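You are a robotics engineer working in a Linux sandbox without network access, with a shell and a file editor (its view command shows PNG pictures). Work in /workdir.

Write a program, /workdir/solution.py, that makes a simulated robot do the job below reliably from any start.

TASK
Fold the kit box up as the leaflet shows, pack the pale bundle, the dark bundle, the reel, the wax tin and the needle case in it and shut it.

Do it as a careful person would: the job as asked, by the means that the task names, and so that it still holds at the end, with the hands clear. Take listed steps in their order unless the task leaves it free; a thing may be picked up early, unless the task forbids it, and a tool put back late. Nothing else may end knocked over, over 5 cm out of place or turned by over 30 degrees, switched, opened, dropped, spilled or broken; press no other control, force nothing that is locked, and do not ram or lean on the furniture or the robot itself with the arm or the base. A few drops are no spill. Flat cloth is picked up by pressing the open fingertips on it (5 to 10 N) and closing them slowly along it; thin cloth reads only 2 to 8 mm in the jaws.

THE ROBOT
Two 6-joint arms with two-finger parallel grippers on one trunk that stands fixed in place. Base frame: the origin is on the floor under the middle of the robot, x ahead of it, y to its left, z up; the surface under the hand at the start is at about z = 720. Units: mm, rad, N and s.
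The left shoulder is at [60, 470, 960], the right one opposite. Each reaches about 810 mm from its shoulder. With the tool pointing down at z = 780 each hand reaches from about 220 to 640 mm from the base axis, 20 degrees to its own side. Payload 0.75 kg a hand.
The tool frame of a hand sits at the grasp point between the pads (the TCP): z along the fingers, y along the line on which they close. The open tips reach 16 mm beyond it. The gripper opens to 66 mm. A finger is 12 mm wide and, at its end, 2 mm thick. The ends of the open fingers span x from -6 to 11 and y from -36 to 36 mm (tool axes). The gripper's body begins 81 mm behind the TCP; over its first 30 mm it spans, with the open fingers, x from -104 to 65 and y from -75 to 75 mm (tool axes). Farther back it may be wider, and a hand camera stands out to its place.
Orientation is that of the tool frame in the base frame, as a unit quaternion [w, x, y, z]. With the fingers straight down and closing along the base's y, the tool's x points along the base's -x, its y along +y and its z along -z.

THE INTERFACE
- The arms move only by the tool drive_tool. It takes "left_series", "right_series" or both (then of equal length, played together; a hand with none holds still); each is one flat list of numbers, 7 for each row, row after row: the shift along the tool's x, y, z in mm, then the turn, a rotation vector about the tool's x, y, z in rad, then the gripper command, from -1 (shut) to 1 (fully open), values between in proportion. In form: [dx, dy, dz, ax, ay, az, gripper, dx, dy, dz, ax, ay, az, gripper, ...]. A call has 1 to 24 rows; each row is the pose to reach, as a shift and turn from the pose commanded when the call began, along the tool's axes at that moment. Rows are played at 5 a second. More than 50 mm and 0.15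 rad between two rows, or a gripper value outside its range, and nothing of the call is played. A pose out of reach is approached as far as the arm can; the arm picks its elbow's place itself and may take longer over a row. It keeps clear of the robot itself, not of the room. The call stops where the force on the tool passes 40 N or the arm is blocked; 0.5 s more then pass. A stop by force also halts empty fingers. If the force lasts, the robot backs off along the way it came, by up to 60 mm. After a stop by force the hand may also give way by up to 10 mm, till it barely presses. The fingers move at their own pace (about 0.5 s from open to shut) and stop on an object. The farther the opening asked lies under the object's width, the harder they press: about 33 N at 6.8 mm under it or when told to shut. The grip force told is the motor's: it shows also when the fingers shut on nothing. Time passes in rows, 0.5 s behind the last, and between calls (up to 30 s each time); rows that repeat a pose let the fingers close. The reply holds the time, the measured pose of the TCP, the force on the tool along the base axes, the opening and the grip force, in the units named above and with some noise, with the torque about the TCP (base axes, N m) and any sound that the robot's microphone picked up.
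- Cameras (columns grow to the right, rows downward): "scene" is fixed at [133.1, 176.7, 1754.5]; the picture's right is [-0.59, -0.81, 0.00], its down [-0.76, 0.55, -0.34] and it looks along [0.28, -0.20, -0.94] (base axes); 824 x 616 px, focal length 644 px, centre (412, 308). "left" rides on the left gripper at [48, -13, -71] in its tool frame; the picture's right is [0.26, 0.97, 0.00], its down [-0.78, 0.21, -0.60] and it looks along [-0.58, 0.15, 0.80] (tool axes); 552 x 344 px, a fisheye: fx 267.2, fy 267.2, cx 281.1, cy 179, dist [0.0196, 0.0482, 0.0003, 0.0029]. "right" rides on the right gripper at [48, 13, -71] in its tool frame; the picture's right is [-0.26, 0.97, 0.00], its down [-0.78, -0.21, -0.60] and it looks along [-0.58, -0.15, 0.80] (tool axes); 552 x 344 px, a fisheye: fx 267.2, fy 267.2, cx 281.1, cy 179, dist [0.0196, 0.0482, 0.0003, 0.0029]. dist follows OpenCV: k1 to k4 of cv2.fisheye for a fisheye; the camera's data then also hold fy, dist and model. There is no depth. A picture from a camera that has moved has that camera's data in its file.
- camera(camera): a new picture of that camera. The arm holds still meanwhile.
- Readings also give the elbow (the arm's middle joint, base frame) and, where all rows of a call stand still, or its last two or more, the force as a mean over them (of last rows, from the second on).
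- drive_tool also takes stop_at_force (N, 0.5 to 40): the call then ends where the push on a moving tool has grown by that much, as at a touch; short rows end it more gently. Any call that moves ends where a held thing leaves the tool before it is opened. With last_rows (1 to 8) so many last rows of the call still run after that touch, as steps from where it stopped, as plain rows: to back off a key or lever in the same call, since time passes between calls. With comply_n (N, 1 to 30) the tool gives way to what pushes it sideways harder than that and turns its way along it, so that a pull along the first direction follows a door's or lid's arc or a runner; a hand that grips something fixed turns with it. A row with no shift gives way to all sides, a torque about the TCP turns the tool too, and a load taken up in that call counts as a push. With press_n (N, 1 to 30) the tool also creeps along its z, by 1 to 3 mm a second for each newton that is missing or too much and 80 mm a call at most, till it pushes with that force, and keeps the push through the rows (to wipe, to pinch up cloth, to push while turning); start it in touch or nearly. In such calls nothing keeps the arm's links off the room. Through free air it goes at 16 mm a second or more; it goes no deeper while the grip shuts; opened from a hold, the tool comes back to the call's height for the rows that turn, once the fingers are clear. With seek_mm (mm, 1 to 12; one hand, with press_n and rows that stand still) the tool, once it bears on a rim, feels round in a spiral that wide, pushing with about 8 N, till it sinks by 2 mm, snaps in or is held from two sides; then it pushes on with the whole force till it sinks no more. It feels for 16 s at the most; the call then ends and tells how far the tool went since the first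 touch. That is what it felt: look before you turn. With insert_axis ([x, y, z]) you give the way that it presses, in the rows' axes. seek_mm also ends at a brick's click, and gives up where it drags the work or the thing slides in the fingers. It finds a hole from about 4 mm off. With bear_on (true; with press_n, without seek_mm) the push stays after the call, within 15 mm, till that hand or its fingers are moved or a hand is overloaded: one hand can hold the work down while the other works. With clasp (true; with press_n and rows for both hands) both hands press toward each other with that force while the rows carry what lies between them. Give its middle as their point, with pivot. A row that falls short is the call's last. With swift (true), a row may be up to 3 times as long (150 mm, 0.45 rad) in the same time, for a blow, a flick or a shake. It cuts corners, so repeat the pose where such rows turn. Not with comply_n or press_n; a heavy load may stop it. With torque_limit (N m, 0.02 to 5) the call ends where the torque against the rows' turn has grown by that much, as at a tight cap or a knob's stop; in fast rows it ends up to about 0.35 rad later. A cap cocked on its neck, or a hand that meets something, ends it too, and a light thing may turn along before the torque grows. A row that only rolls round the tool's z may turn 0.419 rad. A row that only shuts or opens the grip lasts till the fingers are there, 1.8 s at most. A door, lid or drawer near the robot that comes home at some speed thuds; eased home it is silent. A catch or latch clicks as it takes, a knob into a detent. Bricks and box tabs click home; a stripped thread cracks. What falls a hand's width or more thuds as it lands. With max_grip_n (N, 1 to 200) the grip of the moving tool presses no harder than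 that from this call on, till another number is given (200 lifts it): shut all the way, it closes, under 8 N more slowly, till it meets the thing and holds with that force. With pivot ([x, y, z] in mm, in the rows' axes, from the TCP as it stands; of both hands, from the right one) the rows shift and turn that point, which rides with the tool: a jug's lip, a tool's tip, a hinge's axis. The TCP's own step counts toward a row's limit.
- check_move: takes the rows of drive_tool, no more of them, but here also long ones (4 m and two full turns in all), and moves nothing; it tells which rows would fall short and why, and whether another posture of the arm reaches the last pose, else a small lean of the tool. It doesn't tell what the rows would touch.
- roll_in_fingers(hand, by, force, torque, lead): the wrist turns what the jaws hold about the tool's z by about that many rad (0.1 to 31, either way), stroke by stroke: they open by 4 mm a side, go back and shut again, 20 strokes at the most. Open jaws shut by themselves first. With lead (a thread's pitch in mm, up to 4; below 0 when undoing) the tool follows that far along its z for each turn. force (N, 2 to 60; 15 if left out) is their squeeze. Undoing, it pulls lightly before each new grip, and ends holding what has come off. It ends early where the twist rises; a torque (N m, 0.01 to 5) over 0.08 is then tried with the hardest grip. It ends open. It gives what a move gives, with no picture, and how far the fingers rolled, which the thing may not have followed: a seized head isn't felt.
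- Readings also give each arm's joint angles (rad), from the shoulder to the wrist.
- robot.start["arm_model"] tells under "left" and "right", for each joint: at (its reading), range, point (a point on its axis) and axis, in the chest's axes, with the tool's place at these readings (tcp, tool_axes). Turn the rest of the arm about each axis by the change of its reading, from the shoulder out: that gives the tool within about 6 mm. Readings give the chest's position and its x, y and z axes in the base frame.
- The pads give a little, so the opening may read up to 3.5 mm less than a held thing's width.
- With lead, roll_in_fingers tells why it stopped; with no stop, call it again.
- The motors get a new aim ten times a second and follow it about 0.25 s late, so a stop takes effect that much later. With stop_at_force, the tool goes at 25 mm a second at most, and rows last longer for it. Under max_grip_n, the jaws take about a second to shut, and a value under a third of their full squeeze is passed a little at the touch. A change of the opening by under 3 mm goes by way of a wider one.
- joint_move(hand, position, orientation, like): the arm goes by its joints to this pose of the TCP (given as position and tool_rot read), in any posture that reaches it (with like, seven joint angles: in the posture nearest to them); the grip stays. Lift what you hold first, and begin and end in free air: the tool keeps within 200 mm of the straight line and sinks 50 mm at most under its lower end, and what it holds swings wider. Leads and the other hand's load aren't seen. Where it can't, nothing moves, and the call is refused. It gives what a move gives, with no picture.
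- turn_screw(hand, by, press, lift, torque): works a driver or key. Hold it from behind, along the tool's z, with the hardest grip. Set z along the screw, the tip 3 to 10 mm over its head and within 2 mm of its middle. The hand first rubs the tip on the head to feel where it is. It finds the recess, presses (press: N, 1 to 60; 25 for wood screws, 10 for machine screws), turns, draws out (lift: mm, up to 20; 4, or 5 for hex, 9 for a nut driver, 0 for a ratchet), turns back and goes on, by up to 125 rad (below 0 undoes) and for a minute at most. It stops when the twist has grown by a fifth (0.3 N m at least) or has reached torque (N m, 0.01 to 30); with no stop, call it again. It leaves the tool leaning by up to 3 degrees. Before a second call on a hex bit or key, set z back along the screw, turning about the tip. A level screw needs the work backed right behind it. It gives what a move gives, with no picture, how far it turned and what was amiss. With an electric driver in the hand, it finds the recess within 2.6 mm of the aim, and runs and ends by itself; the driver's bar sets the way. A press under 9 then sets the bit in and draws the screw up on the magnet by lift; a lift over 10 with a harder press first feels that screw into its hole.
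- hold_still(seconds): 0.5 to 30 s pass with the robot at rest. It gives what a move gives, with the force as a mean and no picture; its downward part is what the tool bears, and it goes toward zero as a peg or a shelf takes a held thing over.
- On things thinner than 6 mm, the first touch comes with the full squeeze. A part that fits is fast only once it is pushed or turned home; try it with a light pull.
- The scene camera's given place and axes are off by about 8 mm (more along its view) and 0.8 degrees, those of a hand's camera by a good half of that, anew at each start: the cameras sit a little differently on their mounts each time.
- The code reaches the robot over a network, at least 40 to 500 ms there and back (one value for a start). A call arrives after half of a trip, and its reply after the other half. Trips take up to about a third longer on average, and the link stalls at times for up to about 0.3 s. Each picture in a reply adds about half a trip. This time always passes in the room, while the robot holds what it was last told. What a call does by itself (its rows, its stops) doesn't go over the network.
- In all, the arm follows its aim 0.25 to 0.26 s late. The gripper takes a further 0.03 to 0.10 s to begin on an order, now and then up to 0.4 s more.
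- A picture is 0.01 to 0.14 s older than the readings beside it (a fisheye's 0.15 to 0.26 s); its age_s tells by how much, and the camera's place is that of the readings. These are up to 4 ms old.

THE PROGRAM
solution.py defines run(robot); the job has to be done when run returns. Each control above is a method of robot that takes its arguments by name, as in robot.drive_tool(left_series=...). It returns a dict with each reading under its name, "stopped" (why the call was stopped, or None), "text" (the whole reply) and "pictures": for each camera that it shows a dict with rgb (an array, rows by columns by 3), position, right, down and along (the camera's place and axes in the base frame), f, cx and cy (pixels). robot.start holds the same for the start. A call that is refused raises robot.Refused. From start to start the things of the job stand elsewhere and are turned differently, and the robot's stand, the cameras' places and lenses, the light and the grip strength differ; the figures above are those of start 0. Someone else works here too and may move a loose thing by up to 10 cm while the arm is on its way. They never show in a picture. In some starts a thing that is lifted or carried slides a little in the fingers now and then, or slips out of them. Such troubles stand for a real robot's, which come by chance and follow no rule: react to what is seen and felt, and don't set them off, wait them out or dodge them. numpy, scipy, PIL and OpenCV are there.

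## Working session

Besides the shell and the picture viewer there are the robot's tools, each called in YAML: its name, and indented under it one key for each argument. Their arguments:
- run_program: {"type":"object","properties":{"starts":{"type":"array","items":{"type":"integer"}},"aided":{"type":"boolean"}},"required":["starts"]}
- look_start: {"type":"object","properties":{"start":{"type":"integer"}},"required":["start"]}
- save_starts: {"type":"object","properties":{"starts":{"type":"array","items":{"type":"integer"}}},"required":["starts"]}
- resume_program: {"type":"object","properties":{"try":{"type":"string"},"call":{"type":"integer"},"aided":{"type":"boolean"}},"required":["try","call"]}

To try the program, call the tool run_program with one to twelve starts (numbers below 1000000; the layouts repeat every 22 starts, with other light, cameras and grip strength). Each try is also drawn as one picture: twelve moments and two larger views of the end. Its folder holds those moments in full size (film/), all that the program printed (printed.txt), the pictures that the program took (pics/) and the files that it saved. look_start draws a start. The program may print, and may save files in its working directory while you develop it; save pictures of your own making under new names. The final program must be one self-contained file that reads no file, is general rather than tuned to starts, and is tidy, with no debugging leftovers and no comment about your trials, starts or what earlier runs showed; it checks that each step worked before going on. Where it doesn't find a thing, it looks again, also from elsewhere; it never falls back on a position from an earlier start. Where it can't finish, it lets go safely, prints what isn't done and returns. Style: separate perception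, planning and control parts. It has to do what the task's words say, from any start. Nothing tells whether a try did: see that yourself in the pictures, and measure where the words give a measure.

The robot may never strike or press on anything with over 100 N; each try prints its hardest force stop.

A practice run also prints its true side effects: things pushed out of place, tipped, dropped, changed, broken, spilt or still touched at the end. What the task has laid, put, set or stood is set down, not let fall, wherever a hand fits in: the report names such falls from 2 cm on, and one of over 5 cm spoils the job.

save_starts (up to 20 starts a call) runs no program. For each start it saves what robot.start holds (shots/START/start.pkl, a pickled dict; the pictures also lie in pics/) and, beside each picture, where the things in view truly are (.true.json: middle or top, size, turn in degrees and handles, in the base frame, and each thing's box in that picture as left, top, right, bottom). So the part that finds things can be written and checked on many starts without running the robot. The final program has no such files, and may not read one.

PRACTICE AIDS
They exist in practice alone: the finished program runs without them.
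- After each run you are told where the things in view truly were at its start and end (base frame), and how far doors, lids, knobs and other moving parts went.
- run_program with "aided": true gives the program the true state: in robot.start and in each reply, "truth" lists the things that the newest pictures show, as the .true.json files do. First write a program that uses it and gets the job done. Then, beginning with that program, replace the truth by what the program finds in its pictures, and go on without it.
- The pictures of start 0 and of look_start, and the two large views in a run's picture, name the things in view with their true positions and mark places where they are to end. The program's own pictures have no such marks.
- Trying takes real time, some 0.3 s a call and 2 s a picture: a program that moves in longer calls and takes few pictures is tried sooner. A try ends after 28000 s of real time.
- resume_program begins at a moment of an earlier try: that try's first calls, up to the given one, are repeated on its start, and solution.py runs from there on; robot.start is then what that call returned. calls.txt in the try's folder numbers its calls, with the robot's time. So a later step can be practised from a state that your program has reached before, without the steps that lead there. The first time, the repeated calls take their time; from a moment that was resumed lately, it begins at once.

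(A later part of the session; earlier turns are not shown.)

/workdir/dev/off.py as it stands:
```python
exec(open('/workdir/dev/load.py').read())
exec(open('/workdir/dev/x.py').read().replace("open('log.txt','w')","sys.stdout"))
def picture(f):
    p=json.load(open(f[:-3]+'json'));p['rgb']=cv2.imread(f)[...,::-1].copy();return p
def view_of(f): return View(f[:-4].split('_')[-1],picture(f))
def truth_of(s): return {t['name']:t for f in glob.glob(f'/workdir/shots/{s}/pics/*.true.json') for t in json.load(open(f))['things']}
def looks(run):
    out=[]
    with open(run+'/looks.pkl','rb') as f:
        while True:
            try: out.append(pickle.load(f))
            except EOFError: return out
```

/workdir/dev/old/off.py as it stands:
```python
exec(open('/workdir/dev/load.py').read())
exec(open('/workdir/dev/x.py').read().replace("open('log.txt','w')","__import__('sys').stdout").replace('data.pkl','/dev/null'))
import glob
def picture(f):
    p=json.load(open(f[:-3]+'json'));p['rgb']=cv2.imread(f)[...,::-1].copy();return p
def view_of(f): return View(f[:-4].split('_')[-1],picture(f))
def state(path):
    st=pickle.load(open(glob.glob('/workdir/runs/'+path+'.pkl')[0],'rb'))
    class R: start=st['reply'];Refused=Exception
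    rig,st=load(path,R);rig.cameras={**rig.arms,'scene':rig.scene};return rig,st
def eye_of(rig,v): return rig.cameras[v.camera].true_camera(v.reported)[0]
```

```bash
cd /workdir; awk '/== shut the lid 1/{p=1} p' runs/043_start141/log.txt | grep -v 'carry  ' | sed -n '17,60p' | cut -c1-165; echo; awk '/== shut the lid 1/{p=1} p' runs/043_start140/log.txt | sed -n '15,40p' | cut -c1-165; for s in 135 137 140 141 144 146 149 150 152; do echo $s $(grep -B1 '== shut the lid 1' runs/043_start$s/log.txt | head -0; awk '/== shut the lid 1/{exit} /^##/{l=$0} END{print l}' runs/043_start$s/log.txt | cut -d']' -f2); done
```

```text
    _tuck_flap r [  -1.8 -102.9   58.3] lag [-1.8  0.4 -1.2] F [-7 -6  3] w 0.0 | H [-1.9 -0.8 -0.6] #1015 lid=70 back=91
    _tuck_flap r [  -1.3 -100.3   55.6] lag [-1.3 -5.  -3.9] F [-7 -9  0] w 0.0 | H [-1.5 -0.8 -0.5] #1018 lid=70 flap=61 back=91
    _tuck_flap r [ -0.3 -95.7  54. ] lag [-0.3 -8.4 -5.5] F [ -6 -11   0] w 0.0 | H [-0.7 -0.8  0.1] #1021 lid=69 flap=71 back=91
    _tuck_flap r [  0.3 -86.9  53.5] lag [ 0.3 -7.6 -6. ] F [ -5 -13  -1] w 0.0 | H [ 0.2 -0.9  2.6] #1024 lid=67 flap=86 back=91 beL=101 moved [ 3.6 -0.3  0.7]
    _tuck_flap r [  0.8 -86.   53.4] lag [ 0.8 -6.7 -6.1] F [ -7 -17  -1] w 0.0 | H [ 0.4 -0.9  2.7] #1027 lid=67 flap=87 back=91 beL=101 moved [ 3.6 -0.3  0.7]
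    _tuck_flap r [  0.9 -85.7  53.2] lag [ 0.9 -6.4 -2.3] F [ -4 -15  15] w 0.0 | H [ 0.6 -0.8  2.8] #1030 lid=67 flap=87 back=91 beL=101 moved [ 3.6 -0.3  0.7]
    _tuck_flap l [ 0.8  5.9 80.3] lag [ 0.8 -0.1  3.9] F [-7 13 12] w 0.0 | H [ 0.8 -5.9 -2. ] #1033 lid=74 flap=94 back=90 moved [4.6 0.6 0.7]
    _tuck_flap l [ 1.   5.  77.1] lag [1.  0.7 7.4] F [-13  20  19] w 0.0 | H [ 1.1 -5.6 -2.2] #1036 lid=73 flap=95 back=91 beL=104 moved [4.6 0.6 0.7]
    _tuck_flap r [   2.6 -154.2   83.6] lag [1.5 0.7 0.2] F [ 6  4 -6] w 0.0 | H [ 2.4 -1.3  7.7] #1039 lid=74 flap=92 back=91 beL=104 moved [ 5.6 -1.4  0.7]
    shut_lid   l [-0.1  3.3 61.2] lag [-0.1  0.2 -1.5] F [-6  8  6] w 0.0 #1042 lid=86 flap=39 back=91 moved [ 4.6 -1.4  0.7]
    shut_lid   l [ 0.9  1.8 59.1] lag [ 0.9 -0.7  3.5] F [-9 11 14] w 0.0 #1045 lid=87 flap=21 back=91 beL=102 moved [ 5.6 -2.4  0.7]
    shut_lid   l [ 0.9  2.2 57.7] lag [ 0.9 -0.3  2.1] F [-4  7 18] w 0.0 #1048 lid=88 flap=3 back=91 moved [ 5.6 -2.4  0.7]
    shut_lid   l [ 1.1  0.2 71.2] lag [ 1.1 -2.3  3.7] F [ 6 -7 -5] w 0.0 #1051 lid=80 flap=23 moved [ 5.6 -2.4  0.7]
## t=2091 #1065 [387.7 -48.8   0.2] front=89 ridge=90 inner=90 back=52 lid=53 flap=26 sL=89 feL=90 beL=93 wL=96 sR=89 feR=90 beR=92 wR=99
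== shut the lid 2 t=2091 #1065
    press      r [  3.5 -83.5  56.1] lag [ 3.5 -0.4  2.4] F [-4 -4 18] w 0.0 #1071 
    press      r [  7.4 -86.1  53.1] lag [ 3.9 -2.6 -2.7] F [ 1 -1 24] w 0.0 #1072 
    shut_lid   l [ -3.  102.4 148.8] lag [-3.  -2.4 -0.9] F [-9  7  0] w 0.0 | H [ 4.1 -2.5 -2.9] #1081 lid=53 back=52
    shut_lid   l [ -0.1  45.4 141.1] lag [-0.1  4.   3.8] F [-11  16   9] w 0.0 | H [ 5.  -4.4 -3.4] #1084 lid=58 back=71 tilt 1
    shut_lid   l [  9.8  35.8 131.4] lag [ 9.8  5.4 14.3] F [-13  20  16] w 0.0 | H [ 8.  -6.9 -3.6] #1087 lid=56 wL=93 back=74 moved [ 8.8 -2.8 -2.6]
>> Setback (shut the lid): the lid does not rise freely
    _back_off  l [ 12.6  35.8 134.3] lag [ 2.8 -0.   0.8] F [ 8 -8 -6] w 24.0 | H [ 7.6 -7.7 -4.1] #1088 
    _back_off  l [ 22.8  60.4 178.2] lag [ 0.   0.5 -1. ] F [ 2 -2 -6] w 24.0 | H [ 7.6 -7.6 -4.1] #1089 
    _back_off  r [ 10.7 -92.4  54.6] lag [-0.4 -1.3  0.9] F [ 9  4 -6] w 24.0 #1090 
    _back_off  r [  31.6 -119.3  141.2] lag [ 0.6 -1.  -0.6] F [ 0  1 -5] w 24.0 #1091 
## t=2156 #1102 [401.8 -45.8   0.8] front=89 ridge=89 inner=90 back=52 lid=53 flap=26 sL=90 feL=90 beL=99 wL=93 sR=89 feR=90 beR=102 wR=98
== shut the lid 3 t=2156 #1102
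    press      r [  4.7 -83.1  56.2] lag [4.7 0.  2.5] F [-7 -5 18] w 0.0 #1106 
    press      r [  9.1 -87.   52.9] lag [ 4.4 -3.9 -3. ] F [-6 -5 23] w 0.0 #1107 
    shut_lid   l [ -4.  102.5 149.4] lag [-4.  -3.1 -0.5] F [-9  6  1] w 0.0 | H [ 4.8 -3.8 -3.8] #1116 lid=53 back=52
    shut_lid   l [ -0.8  43.8 142.7] lag [-0.8  2.4  5.4] F [-14  18   9] w 0.0 | H [ 5.7 -6.1 -4.3] #1119 lid=59 back=71 tilt 2
    shut_lid   l [ 12.9  39.  136.9] lag [12.9  8.6 19.8] F [-16  23  21] w 0.0 | H [ 9.5 -9.9 -4.2] #1122 lid=56 wL=89 back=71 moved [12.7 -5.  -5.2]
>> Setback (shut the lid): the lid does not rise freely
    _back_off  l [ 28.3  50.9 163.5] lag [15.4 11.9 24.6] F [ 2 -3 -5] w 24.0 | H [  9.6 -10.2  -3.6] #1123 
    _back_off  l [ 41.1  76.  209. ] lag [15.3 12.9 24.4] F [ 4 -4 -5] w 24.0 | H [  9.7 -10.3  -3.6] #1124 
    _back_off  r [ 24.5 -96.1  75.7] lag [10.1 -2.7 21.4] F [ 6  2 -6] w 24.0 #1125 
    _back_off  r [  44.7 -126.1  163.2] lag [10.4 -5.5 21.4] F [ 1  1 -5] w 24.0 #1126 
## t=2219 #1137 [414.4 -50.1  -4. ] front=89 ridge=89 inner=90 back=53 lid=53 flap=26 sL=89 feL=90 beL=99 wL=89 sR=89 feR=90 beR=102 wR=98
== pack the dark bundle 2 t=2219 #1137
  thing dark bundle [370.7 -20.5  84.6] 3.0 local [-45.7  26.5]
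>> Setback (pack the dark bundle): the dark bundle is out of reach
    _back_off  r [-46.9  21.  140.6] lag [12.3 -1.5 27.6] F [-1  0 -6] w 65.8 #1141 
    _back_off  r [-46.2   5.6 192.1] lag [13.2 -3.2 26.1] F [ 0  2 -6] w 65.8 #1142 
== pack the wax tin 2 t=2239 #1143

    shut_lid   l [-3.4  8.2 84.1] lag [-3.4 -0.2  1. ] F [-8  9  4] w 0.0 #1055 lid=70 back=90
    _tuck_flap r [  -4.2 -122.1   57.9] lag [-4.2 -0.8 -1.5] F [-6 -4  2] w 0.0 | H [-3.3 -0.3  0.6] #1058 lid=70 back=90
    _tuck_flap r [  -0.4 -104.    58.1] lag [-0.4 -0.7 -1.4] F [-7 -7  2] w 0.0 | H [-3.5  0.  -0.4] #1065 lid=70 back=90
    _tuck_flap r [   0.9 -101.5   56.4] lag [ 0.9 -6.2 -3.1] F [ -6 -10   1] w 0.0 | H [-2.6  0.2  0. ] #1068 lid=70 flap=58 back=90
    _tuck_flap r [  1.9 -97.5  54.5] lag [  1.9 -10.2  -5. ] F [ -6 -12  -1] w 0.0 | H [-1.7  0.1  1.3] #1071 lid=68 flap=68 back=90
    _tuck_flap r [  0.2 -82.1  57.8] lag [ 0.2 -2.8 -1.7] F [ -5 -11  -2] w 0.0 | H [-0.7 -0.2  5. ] #1074 lid=66 flap=102 back=90 moved [ 3.8 -1.8  0.3]
    _tuck_flap r [ -3.8 -74.7  59.7] lag [-3.8  4.6  0.2] F [-3 -7  0] w 0.0 | H [-1.  -0.5  4.5] #1077 lid=66 flap=108 back=90
    _tuck_flap r [ -6.8 -74.1  51.9] lag [-6.8  5.2 -3.5] F [ 2 -1  6] w 0.0 | H [-2.5 -0.5  0.5] #1080 lid=71 flap=107 back=89
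    _tuck_flap l [-3.   7.8 73.9] lag [-3.   1.8 -2.6] F [-5  8  5] w 0.0 | H [-6.9  5.3 -3.6] #1083 flap=110 lid=81 back=86
    _tuck_flap l [-3.   6.4 69.8] lag [-3.   2.1  0.2] F [-9 13  9] w 0.0 | H [-6.8  5.2 -3.7] #1086 flap=112 lid=83 back=87
    _tuck_flap r [  -3.6 -143.7   81.8] lag [3.2 0.3 0. ] F [ 7  5 -5] w 0.0 | H [-3.6  1.5 -1.8] #1089 lid=85 flap=92 back=87
    shut_lid   l [-4.9  6.2 58.2] lag [-4.9  3.  -4.5] F [-6  9  5] w 0.0 #1092 lid=92 back=88 flap=88
    shut_lid   l [-4.7  3.5 53.5] lag [-4.7  1.  -2. ] F [-7  9  9] w 0.0 #1095 lid=92 back=90 flap=88
    shut_lid   l [-4.6  3.3 53.3] lag [-4.6  0.7 -2.2] F [-6  8 13] w 0.0 #1098 lid=92 back=90 flap=88
    shut_lid   l [-2.   1.5 69.4] lag [-2.  -1.   1.8] F [ 6 -7 -6] w 0.0 #1101 lid=94
## t=2120 #1113 [384.5 -48.1  -1. ] front=89 ridge=89 inner=90 back=88 lid=94 flap=85 sL=90 feL=90 beL=90 wL=97 sR=90 feR=90 beR=90 wR=101
DONE t=2120
135 front=89 ridge=91 inner=88 back=20 flap=55 sL=90 feL=90 beL=99 wL=96 sR=89 feR=90 beR=98 wR=95
137 front=89 ridge=89 inner=90 back=20 flap=55 sL=89 feL=90 beL=98 wL=97 sR=89 feR=90 beR=97 wR=100
140 front=89 ridge=89 inner=90 back=19 flap=52 sL=90 feL=90 beL=91 wL=97 sR=89 feR=90 beR=97 wR=101
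141 front=89 ridge=90 inner=90 back=18 flap=54 sL=89 feL=90 beL=98 wL=96 sR=89 feR=90 beR=101 wR=99
144 front=89 ridge=90 inner=89 back=20 flap=54 sL=90 feL=90 beL=98 wL=96 sR=89 feR=90 beR=99 wR=96
146 front=89 ridge=90 inner=89 back=18 lid=3 flap=56 sL=90 feL=90 beL=99 wL=95 sR=89 feR=90 beR=98 wR=100
149 front=89 ridge=90 inner=89 back=20 flap=55 sL=89 feL=90 beL=98 wL=95 sR=90 feR=90 beR=99 wR=96
150 front=89 ridge=91 inner=88 back=18 flap=50 sL=90 feL=90 beL=92 wL=94 sR=90 feR=90 beR=98 wR=100
152 front=89 ridge=90 inner=89 back=19 flap=55 sL=90 feL=90 beL=98 wL=94 sR=89 feR=90 beR=98 wR=99
```

```bash
cd /workdir; for s in 150 137 152 142 144; do echo $s; awk '/== fold wing -1 1/{p=1} p' runs/043_start$s/log.txt | grep 'catch_edge\|glance\|Style' | head -12 | sed 's/    catch_edge//; s/ w 6[0-9.]*//; s/#[0-9]*//' | awk '!(/^ l/ && $0 ~ / 3[0-9]\.[0-9 ]\] lag/ && prev ~ / 3[0-9]\.[0-9 ]\] lag/){print} {prev=$0}' | cut -c1-130; done; echo far; awk '/== fold wing \+1 1/{p=1} p' runs/043_start144/log.txt | grep 'catch_edge\|glance\|Style' | head -6 | cut -c1-130;  echo near side; awk '/== fold side -1 1/{p=1} p' runs/043_start142/log.txt | grep 'catch_edge\|glance\|Style' | head -11 | cut -c1-130
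```

```text
150
    left Style(lean=10, flip=1) holder lean 37.0 [ 44.7 204.1   4.3]
 l [-96.  242.3  -0.5] lag [-2.2  2.  -4.7] F [-1  1  6] | H [-0.3 -0.4 -0.3]  
 l [-86.8 244.   -0.3] lag [7.7 1.7 0.2] F [-8  2  8] | H [-0.2 -0.3 -0.4]  
 l [-78.8 245.6  23.4] lag [-2.4  1.6 -5.7] F [-9 -2 -8] | H [-0.8 -1.7 -0.1]  
 l [-98.9 241.2  33.2] lag [-1.1  0.9 -1. ] F [ 6 -6 -5] | H [-0.5 -2.  -0.3]  
  glance t=1061  [ 393.1 -127.    -2.7] wL=12
    left Style(lean=10, flip=1) holder lean 29.0 [ 50.1 173.3   3.5]
    left Style(lean=-30, flip=-1) holder lean 30.0 [-20.7 204.3   3.2]
 l [ 94.9 243.6   6.2] lag [1.  2.7 0.4] F [-14   6  18] | H [-0.9 -1.6 -0.4]  
 l [ 87.5 244.4   6.8] lag [-5.9  0.9  0.6] F [13 -1  0] | H [-0.7 -1.9 -0.4]  
 l [ 73.4 246.8  35.4] lag [-3.8  2.4 -0.8] F [19 -3 -6] | H [-2.4 -1.2 -0.5]  
137
    left Style(lean=10, flip=-1) holder lean 37.0 [ 45.7 204.1   5.6]
 l [-95.5 241.5   4. ] lag [-1.7  1.2 -0.3] F [-2  4 16] | H [-0.7 -1.3 -0.1]  
 l [-93.7 243.1   3.8] lag [ 0.3  1.5 -0.2] F [-13   3  13] | H [-1.  -1.9 -0.3]  
 l [-86.7 246.7   3.8] lag [5.4 3.6 0. ] F [-14   3  10] | H [-1.  -2.  -0.3]  
 l [-56.1 258.7  35.4] lag [20.3 12.1  2.1] F [-1  0 -6] | H [-0.1 -2.3 -0.4]  
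  glance t=1573  [ 396.5 -126.    -2.1] wL=3
 l [-96.4 244.2   3.8] lag [-2.7  3.9 -0.5] F [-6  8 18] | H [ 0.1 -2.2 -0.3]  
 l [-93.6 246.3   3.6] lag [ 1.2  2.1 -0.2] F [-5  3  0] | H [-0.1 -2.3 -0.5]  
 l [-86.1 250.7   3.7] lag [6.  4.3 0.1] F [-9  0  9] | H [-0.  -2.4 -0.5]  
 l [-73.7 251.2  32.9] lag [ 2.1  0.6 -0.2] F [-6 -3 -9] | H [ 0.  -2.4 -0.4]  
152
    left Style(lean=10, flip=1) holder lean 44.0 [ 19.2 204.4   6.3]
 l [-95.8 243.    4.5] lag [-2.   2.7  0.2] F [-4  8 21] | H [ 0.1 -0.   0. ]  
 l [-95.9 242.7   4.6] lag [-1.6 -0.3  0.1] F [-13   6  15] | H [-0.4 -0.2  0.1]  
 l [-90.8 244.2   4.5] lag [ 3.5  1.4 -0. ] F [-10   3   6] | H [-0.9 -0.   0.1]  
 l [-86.5 245.2   4.6] lag [2.8 1.1 0.1] F [-15   4  12] | H [-0.8 -0.1  0.1]  
 l [-57.7 254.4  34.6] lag [18.5  9.2  0.5] F [ 0  0 -7] | H [-0.7  0.   0.2]  
  glance t=1195  [ 396.4 -128.8   -0.9] 
 l [-96.8 241.5   4.3] lag [-3.1  1.1  0.1] F [-7 10 22] | H [-0.4  0.1 -0. ]  
 l [-96.9 241.1   4.4] lag [-1.6 -0.3  0.1] F [-15   8  16] | H [-0.5  0.1  0. ]  
 l [-96.5 240.9   4.8] lag [-1.1 -0.2  0.4] F [-17   7  19] | H [-0.5  0.1  0. ]  
 l [-86.4 242.9   5. ] lag [8.6 2.  0.2] F [-13   5  11] | H [-0.5  0.2  0.1]  
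142
    left Style(lean=10, flip=1) holder lean 37.0 [ 19.6 202.8   2.4]
 l [-94.2 241.3   3.9] lag [-0.5  1.  -0.4] F [-3  5 16] | H [-0.3 -0.6 -0.1]  
 l [-91.6 242.5   3.8] lag [ 1.2  1.2 -0.1] F [-12   4  14] | H [-0.8 -0.6 -0.1]  
 l [-87.4 243.9   4.1] lag [2.7 1.4 0.3] F [-15   5  13] | H [-1.3 -0.8 -0.1]  
 l [-58.6 255.5  34.7] lag [18.4 11.6  1.2] F [ 0 -1 -6] | H [-1.2 -1.1  0. ]  
  glance t=1841  [ 396.6 -127.7   -1.1] 
 l [-95.4 243.2   3.8] lag [-1.7  2.8 -0.5] F [-5  8 20] | H [-1.  -1.3 -0.2]  
 l [-94.4 243.4   3.7] lag [-0.4  0.3 -0.1] F [-14   4  17] | H [-1.1 -1.2 -0.1]  
 l [-91.4 243.9   3.9] lag [1.4 0.4 0.2] F [-16   3  11] | H [-1.6 -1.4 -0. ]  
 l [-86.3 246.4   4.1] lag [3.6 2.5 0.2] F [-15   2  11] | H [-1.6 -1.5 -0. ]  
 l [-57.6 256.7  33.6] lag [18.4 10.3  0.2] F [ 0  0 -7] | H [-1.2 -1.1 -0.1]  
144
    left Style(lean=10, flip=1) holder lean 44.0 [ 20.9 204.2   5.3]
 l [-95.5 243.1   2.6] lag [-1.7  2.8 -1.7] F [-4  7 19] | H [ 0.4  0.2 -0.1]  
 l [-94.7 243.1   2.8] lag [-0.7  0.   0.2] F [-12   6  18] | H [ 0.3  0.  -0.1]  
 l [-87.6 244.4   2.8] lag [5.7 1.2 0. ] F [-13   4  10] | H [ 0.1 -0.  -0. ]  
 l [-57.5 253.6  32.9] lag [19.7  9.2  0.7] F [ 0 -1 -5] | H [0.2 0.1 0.1]  
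  glance t=1508  [ 382.1 -143.7   -0.8] 
 l [-97.8 244.4   2.5] lag [-4.   4.  -1.8] F [-4  7 21] | H [ 0.5  0.2 -0.1]  
 l [-97.6 244.2   2.4] lag [-1.3 -0.2 -0.1] F [-10   1  19] | H [ 0.5  0.2 -0.2]  
 l [-96.  243.9   2.8] lag [ 0.1 -0.2  0.4] F [-17   8  21] | H [ 0.5  0.1 -0.1]  
 l [-90.8 244.4   3.1] lag [3.7 0.5 0.3] F [-17   3  14] | H [0.3 0.2 0.1]  
 l [-86.4 245.2   2.9] lag [ 2.8  0.7 -0.2] F [-18   4  16] | H [ 0.4  0.1 -0.1]  
far
    left Style(lean=-30, flip=-1) holder lean 29.0 [-21.4 218.4   2.8]
    catch_edge l [ 95.1 242.4   5.9] lag [1.2 1.5 0.1] F [-12   7  19] w 64.0 | H [-0.4 -1.2 -0.1] #921 
    catch_edge l [ 87.6 243.3   6.6] lag [-6.   0.9  0.7] F [12 -3 -1] w 65.9 | H [-0.5 -1.  -0.2] #922 
    catch_edge l [ 71.9 243.9  36.9] lag [-5.3  0.6  0.9] F [16 -4 -5] w 65.9 | H [-1.4 -0.8  0.1] #923 
    catch_edge l [ 97.4 241.6  36.7] lag [-0.6  0.7  0.9] F [-9  5  2] w 65.9 | H [-1.3 -1.   0.1] #924 
  glance t=2002 #926 [ 395.  -140.2    1.8] wR=20
near side
    right Style(lean=-20, flip=-1) holder lean 37.0 [24.7  9.8  2.7]
    catch_edge r [-106.8    2.7    3.9] lag [-0.4 -1.7 -1.1] F [-5 -9 18] w 65.5 | H [ 0.6 -0.3  0.1] #489 
    catch_edge r [-104.5    2.6    3.8] lag [ 0.7 -0.1 -0.1] F [-9 -3  7] w 65.9 | H [ 0.7 -0.3  0.2] #490 
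    catch_edge r [-98.5   1.7   4.1] lag [ 4.6 -0.9  0.3] F [-12  -3  11] w 65.9 | H [ 0.6 -0.3  0.4] #491 
    catch_edge r [-56.1 -12.5  39. ] lag [ 30.  -14.2   0.1] F [ 1  1 -7] w 65.5 | H [ 0.4 -0.4  0.4] #492 
    catch_edge r [-110.3    4.8   33.5] lag [ 0.1  0.3 -1.5] F [ 6  8 -5] w 65.5 | H [ 0.7 -0.4  0.2] #493 
  glance t=1002 #495 [405.6  -4.8   0.1] 
    catch_edge r [-107.8    1.5    3.8] lag [-1.4 -3.  -1.2] F [-5 -7 15] w 65.5 | H [ 0.8 -0.5  0.1] #496 
    catch_edge r [-105.     1.1    3.9] lag [ 1.3 -0.3  0. ] F [-14  -6  13] w 65.9 | H [ 0.9 -0.6  0.3] #497 
    catch_edge r [-98.7  -0.3   4.1] lag [ 4.8 -1.4  0.2] F [-14  -6  13] w 65.9 | H [ 0.8 -0.5  0.5] #498 
    catch_edge r [-55.8 -15.5  38.3] lag [ 30.5 -15.3  -0.5] F [ 2  2 -6] w 65.5 | H [ 1.  -0.7  0.4] #499 
```

```bash
cd /workdir; wc -l src/* dev/x.py dev/off.py; cat src/20_card.py
```

```text
   123 src/10_geometry.py
   179 src/20_card.py
    65 src/25_things.py
   155 src/30_arm.py
   223 src/40_vision.py
    71 src/45_find.py
   144 src/60_plan.py
   244 src/65_strokes.py
   135 src/67_carry.py
   221 src/70_control.py
   102 src/75_eyes.py
   279 src/80_fold.py
    69 src/85_pack.py
   113 src/90_job.py
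   154 dev/x.py
    12 dev/off.py
  2289 total
# ======================================================================================
# The card: its panels as they lie flat (x across, y toward the lid, origin under the floor's middle)
# ======================================================================================

THICK = 2.5
SIDE_X, SIDE_END, WALL_Y, WALL = 81.5, 83.2, 86.6, 51.2
RIDGE, INNER = 6.9, 49.0
LID_X, LID, WING, FLAP = 77.0, 162.8, 43.5, 42.0
LID_Y = WALL_Y + WALL
SIGNS = (-1, 1)

Panel = namedtuple("Panel", "parent hinge outward outline")


def _panels():
    def whole(half):
        return half + [(-x, y) for x, y in reversed(half)]

    top, inner, tip = -LID_Y, -LID_Y - RIDGE, LID_Y + LID
    panels = {
        "floor": (None, (0, 0), (0, 1), whole([(SIDE_X, -WALL_Y), (SIDE_X, WALL_Y)])),
        "front": ("floor", (0, -WALL_Y), (0, -1), whole([(83.5, top), (83.5, -WALL_Y)])),
        "ridge": ("front", (0, top), (0, -1), whole([(79.3, inner), (79.3, top)])),
        "inner": ("ridge", (0, inner), (0, -1), whole([(76, inner - INNER), (79.3, inner)])),
        "back": ("floor", (0, WALL_Y), (0, 1), whole([(SIDE_X, WALL_Y), (SIDE_X, LID_Y)])),
        "lid": ("back", (0, LID_Y), (0, 1), whole([(LID_X, LID_Y), (LID_X, tip)])),
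        "flap": ("lid", (0, tip), (0, 1), whole([(73, tip), (60.3, tip + FLAP)])),
    }
    for s in SIGNS:
        pairs = {
            "side": ("floor", (SIDE_X, 0), (1, 0),
                     [(SIDE_X, -SIDE_END), (133, -SIDE_END), (133, SIDE_END), (SIDE_X, SIDE_END)]),
            "front ear": (("side", s), (108, -SIDE_END), (0, -1),
                          [(85, -142.5), (120.3, -142.5), (131.5, -123), (131.5, -SIDE_END), (85, -SIDE_END)]),
            "back ear": (("side", s), (108, SIDE_END), (0, 1),
                         [(85, SIDE_END), (131.5, SIDE_END), (131.5, 121), (120, 141), (85, 141)]),
            "wing": ("lid", (LID_X, 220), (1, 0),
                     [(LID_X, 143), (91, 149), (104, 163), (120.5, 190), (120.5, 275), (LID_X, 292.5)]),
            "tab": ("inner", (45, inner - INNER), (0, -1),
                    [(30, -196.4), (59, -196.4), (61, inner - INNER), (28, inner - INNER)]),
        }
        for name, (parent, hinge, outward, outline) in pairs.items():
            panels[name, s] = (parent, (s * hinge[0], hinge[1]), (s * outward[0], outward[1]),
                               [(s * x, y) for x, y in outline[::s]])
    return {name: Panel(parent, vec(*hinge, THICK / 2), vec(*outward, 0), np.array(outline, float))
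            for name, (parent, hinge, outward, outline) in panels.items()}


PANELS = _panels()
SIDES, WINGS = ([(name, s) for s in SIGNS] for name in ("side", "wing"))
EARS = list(itertools.product(("front ear", "back ear"), SIGNS))
FRONT, BACK = ["front", "ridge", "inner"], ["back", "lid"]


def ears_of(name):
    return [ear for ear in EARS if PANELS[ear].parent == name]


def _rim(panel, step=5.0):
    """Points along a panel's outline, with the outward direction at each."""
    points, normals = [], []
    for a, b in zip(panel.outline, np.roll(panel.outline, -1, axis=0)):
        length = np.linalg.norm(b - a)
        if length > 12:
            along = (b - a) / length
            for distance in np.linspace(3, length - 3, int(length / step)):
                points.append((*(a + along * distance), THICK / 2))
                normals.append((along[1], -along[0], 0))
    return np.array(points), np.array(normals)


RIMS = {name: _rim(panel) for name, panel in PANELS.items()}


class Box:
    """Where the card lies (x, y, yaw) and how far each panel is folded."""

    def __init__(self, place, folds=()):
        self.place = np.array(place, float)
        self.folds = dict.fromkeys(PANELS, 0.0)
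        self.folds.update(folds)

    def folded(self, folds):
        return Box(self.place, {**self.folds, **folds})

    def frames(self):
        """Each panel's transform from flat card coordinates to the room."""
        frames = {None: on_table(self.place)}
        for name, panel in PANELS.items():
            frames[name] = frames[panel.parent] @ turn_about(panel.hinge, np.cross(panel.outward, EZ), self.folds[name])
        del frames[None]
        return frames

    def first_hit(self, eye, points, frames=None):
        """Distance from the eye to the card along the ray through each point; inf where it misses."""
        nearest = np.full(len(points), np.inf)
        rays = unit(points - eye)
        for name, frame in (frames or self.frames()).items():
            start, local = carry(inverse(frame), eye), rays @ frame[:3, :3]
            distance = (THICK / 2 - start[2]) / np.where(abs(local[:, 2]) < 1e-6, 1e-6, local[:, 2])
            spot = start[:2] + local[:, :2] * distance[:, None]
            outline = PANELS[name].outline
            edges, offsets = np.roll(outline, -1, axis=0) - outline, spot[:, None] - outline
            inside = (edges[:, 0] * offsets[..., 1] >= edges[:, 1] * offsets[..., 0]).all(1) & (distance > 0)
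            nearest = np.where(inside, np.minimum(nearest, distance), nearest)
        return nearest

    def distance(self, points, names=PANELS):
        """Distance of each point from these panels."""
        nearest, frames = np.full(len(points), np.inf), self.frames()
        for name in names:
            local, outline = carry(inverse(frames[name]), points), PANELS[name].outline
            edges, offsets = np.roll(outline, -1, axis=0) - outline, local[:, None, :2] - outline
            inside = (edges[:, 0] * offsets[..., 1] >= edges[:, 1] * offsets[..., 0]).all(1)
            shares = np.clip((offsets * edges).sum(2) / (edges * edges).sum(1), 0, 1)
            beside = np.where(inside, 0, np.linalg.norm(offsets - shares[..., None] * edges, axis=2).min(1))
            nearest = np.minimum(nearest, np.hypot(beside, local[:, 2] - THICK / 2) - THICK / 2)
        return nearest

    def standing(self):
        return [name for name, frame in self.frames().items() if frame[2, 2] < cosd(20)]

    def latched(self):
        return min(self.folds[name] for name in FRONT) > 72

    def shut(self):
        return self.folds["back"] > 80 and self.folds["back"] + self.folds["lid"] > 175 and self.folds["flap"] > 75

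    def edge(self, chain, folds=(), back=0.0):
        """A point `back` mm from the middle of the free edge of a chain of panels, if they had these folds."""
        y = back - LID_Y - RIDGE - INNER if chain == FRONT else LID_Y + LID + THICK / 2 - back
        return carry(self.folded(dict(zip(chain, folds))).frames()[chain[-1]], vec(0, y, 0))

    def local(self, points):
        return carry(inverse(on_table(self.place)), points)

    def point(self, x, y, z=0.0):
        return carry(on_table(self.place), vec(x, y, z))

    def way(self, x, y, z=0.0):
        return turn(EZ, self.place[2]) @ vec(x, y, z)


class Crease:
    """A panel's hinge. Angles count from `out`, where the panel points when flat, toward `up`."""

    YIELD, KEPT, STRENGTH = 11.0, 0.6, 0.7

    def __init__(self, box, name, offset=0.0):
        panel = PANELS[name]
        frame = box.frames()[panel.parent]
        self.origin, self.out, self.up = carry(frame, panel.hinge + offset * EY), frame[:3, :3] @ panel.outward, frame[:3, 2]
        self.name, self.along, self.rest = name, np.cross(self.out, self.up), box.folds[name]
        self.length = np.ptp(panel.outline @ np.cross(panel.outward, EZ)[:2])
        self.reach = ((panel.outline - panel.hinge[:2]) @ panel.outward[:2]).max()

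    def ray(self, angle):
        return cosd(angle) * self.out + sind(angle) * self.up

    def at(self, angle, radius):
        return self.origin + radius * self.ray(angle)

    def edge(self):
        return self.at(self.rest, self.reach)

    def moment(self, angle):
        """N mm that it takes to hold the panel at this angle."""
        farthest = max(angle, self.overfold_for(max(self.rest, 0)))
        share = (angle - self.rest_after(farthest)) / (farthest - self.rest_after(farthest))
        return self.STRENGTH * self.length * (1 + 0.004 * farthest) * max(0.0, share)

    @classmethod
    def rest_after(cls, angle):
        """Where a panel springs back to from this angle."""
        return cls.KEPT * max(0.0, angle - cls.YIELD)

    @classmethod
    def overfold_for(cls, rest):
        return rest / cls.KEPT + cls.YIELD
```

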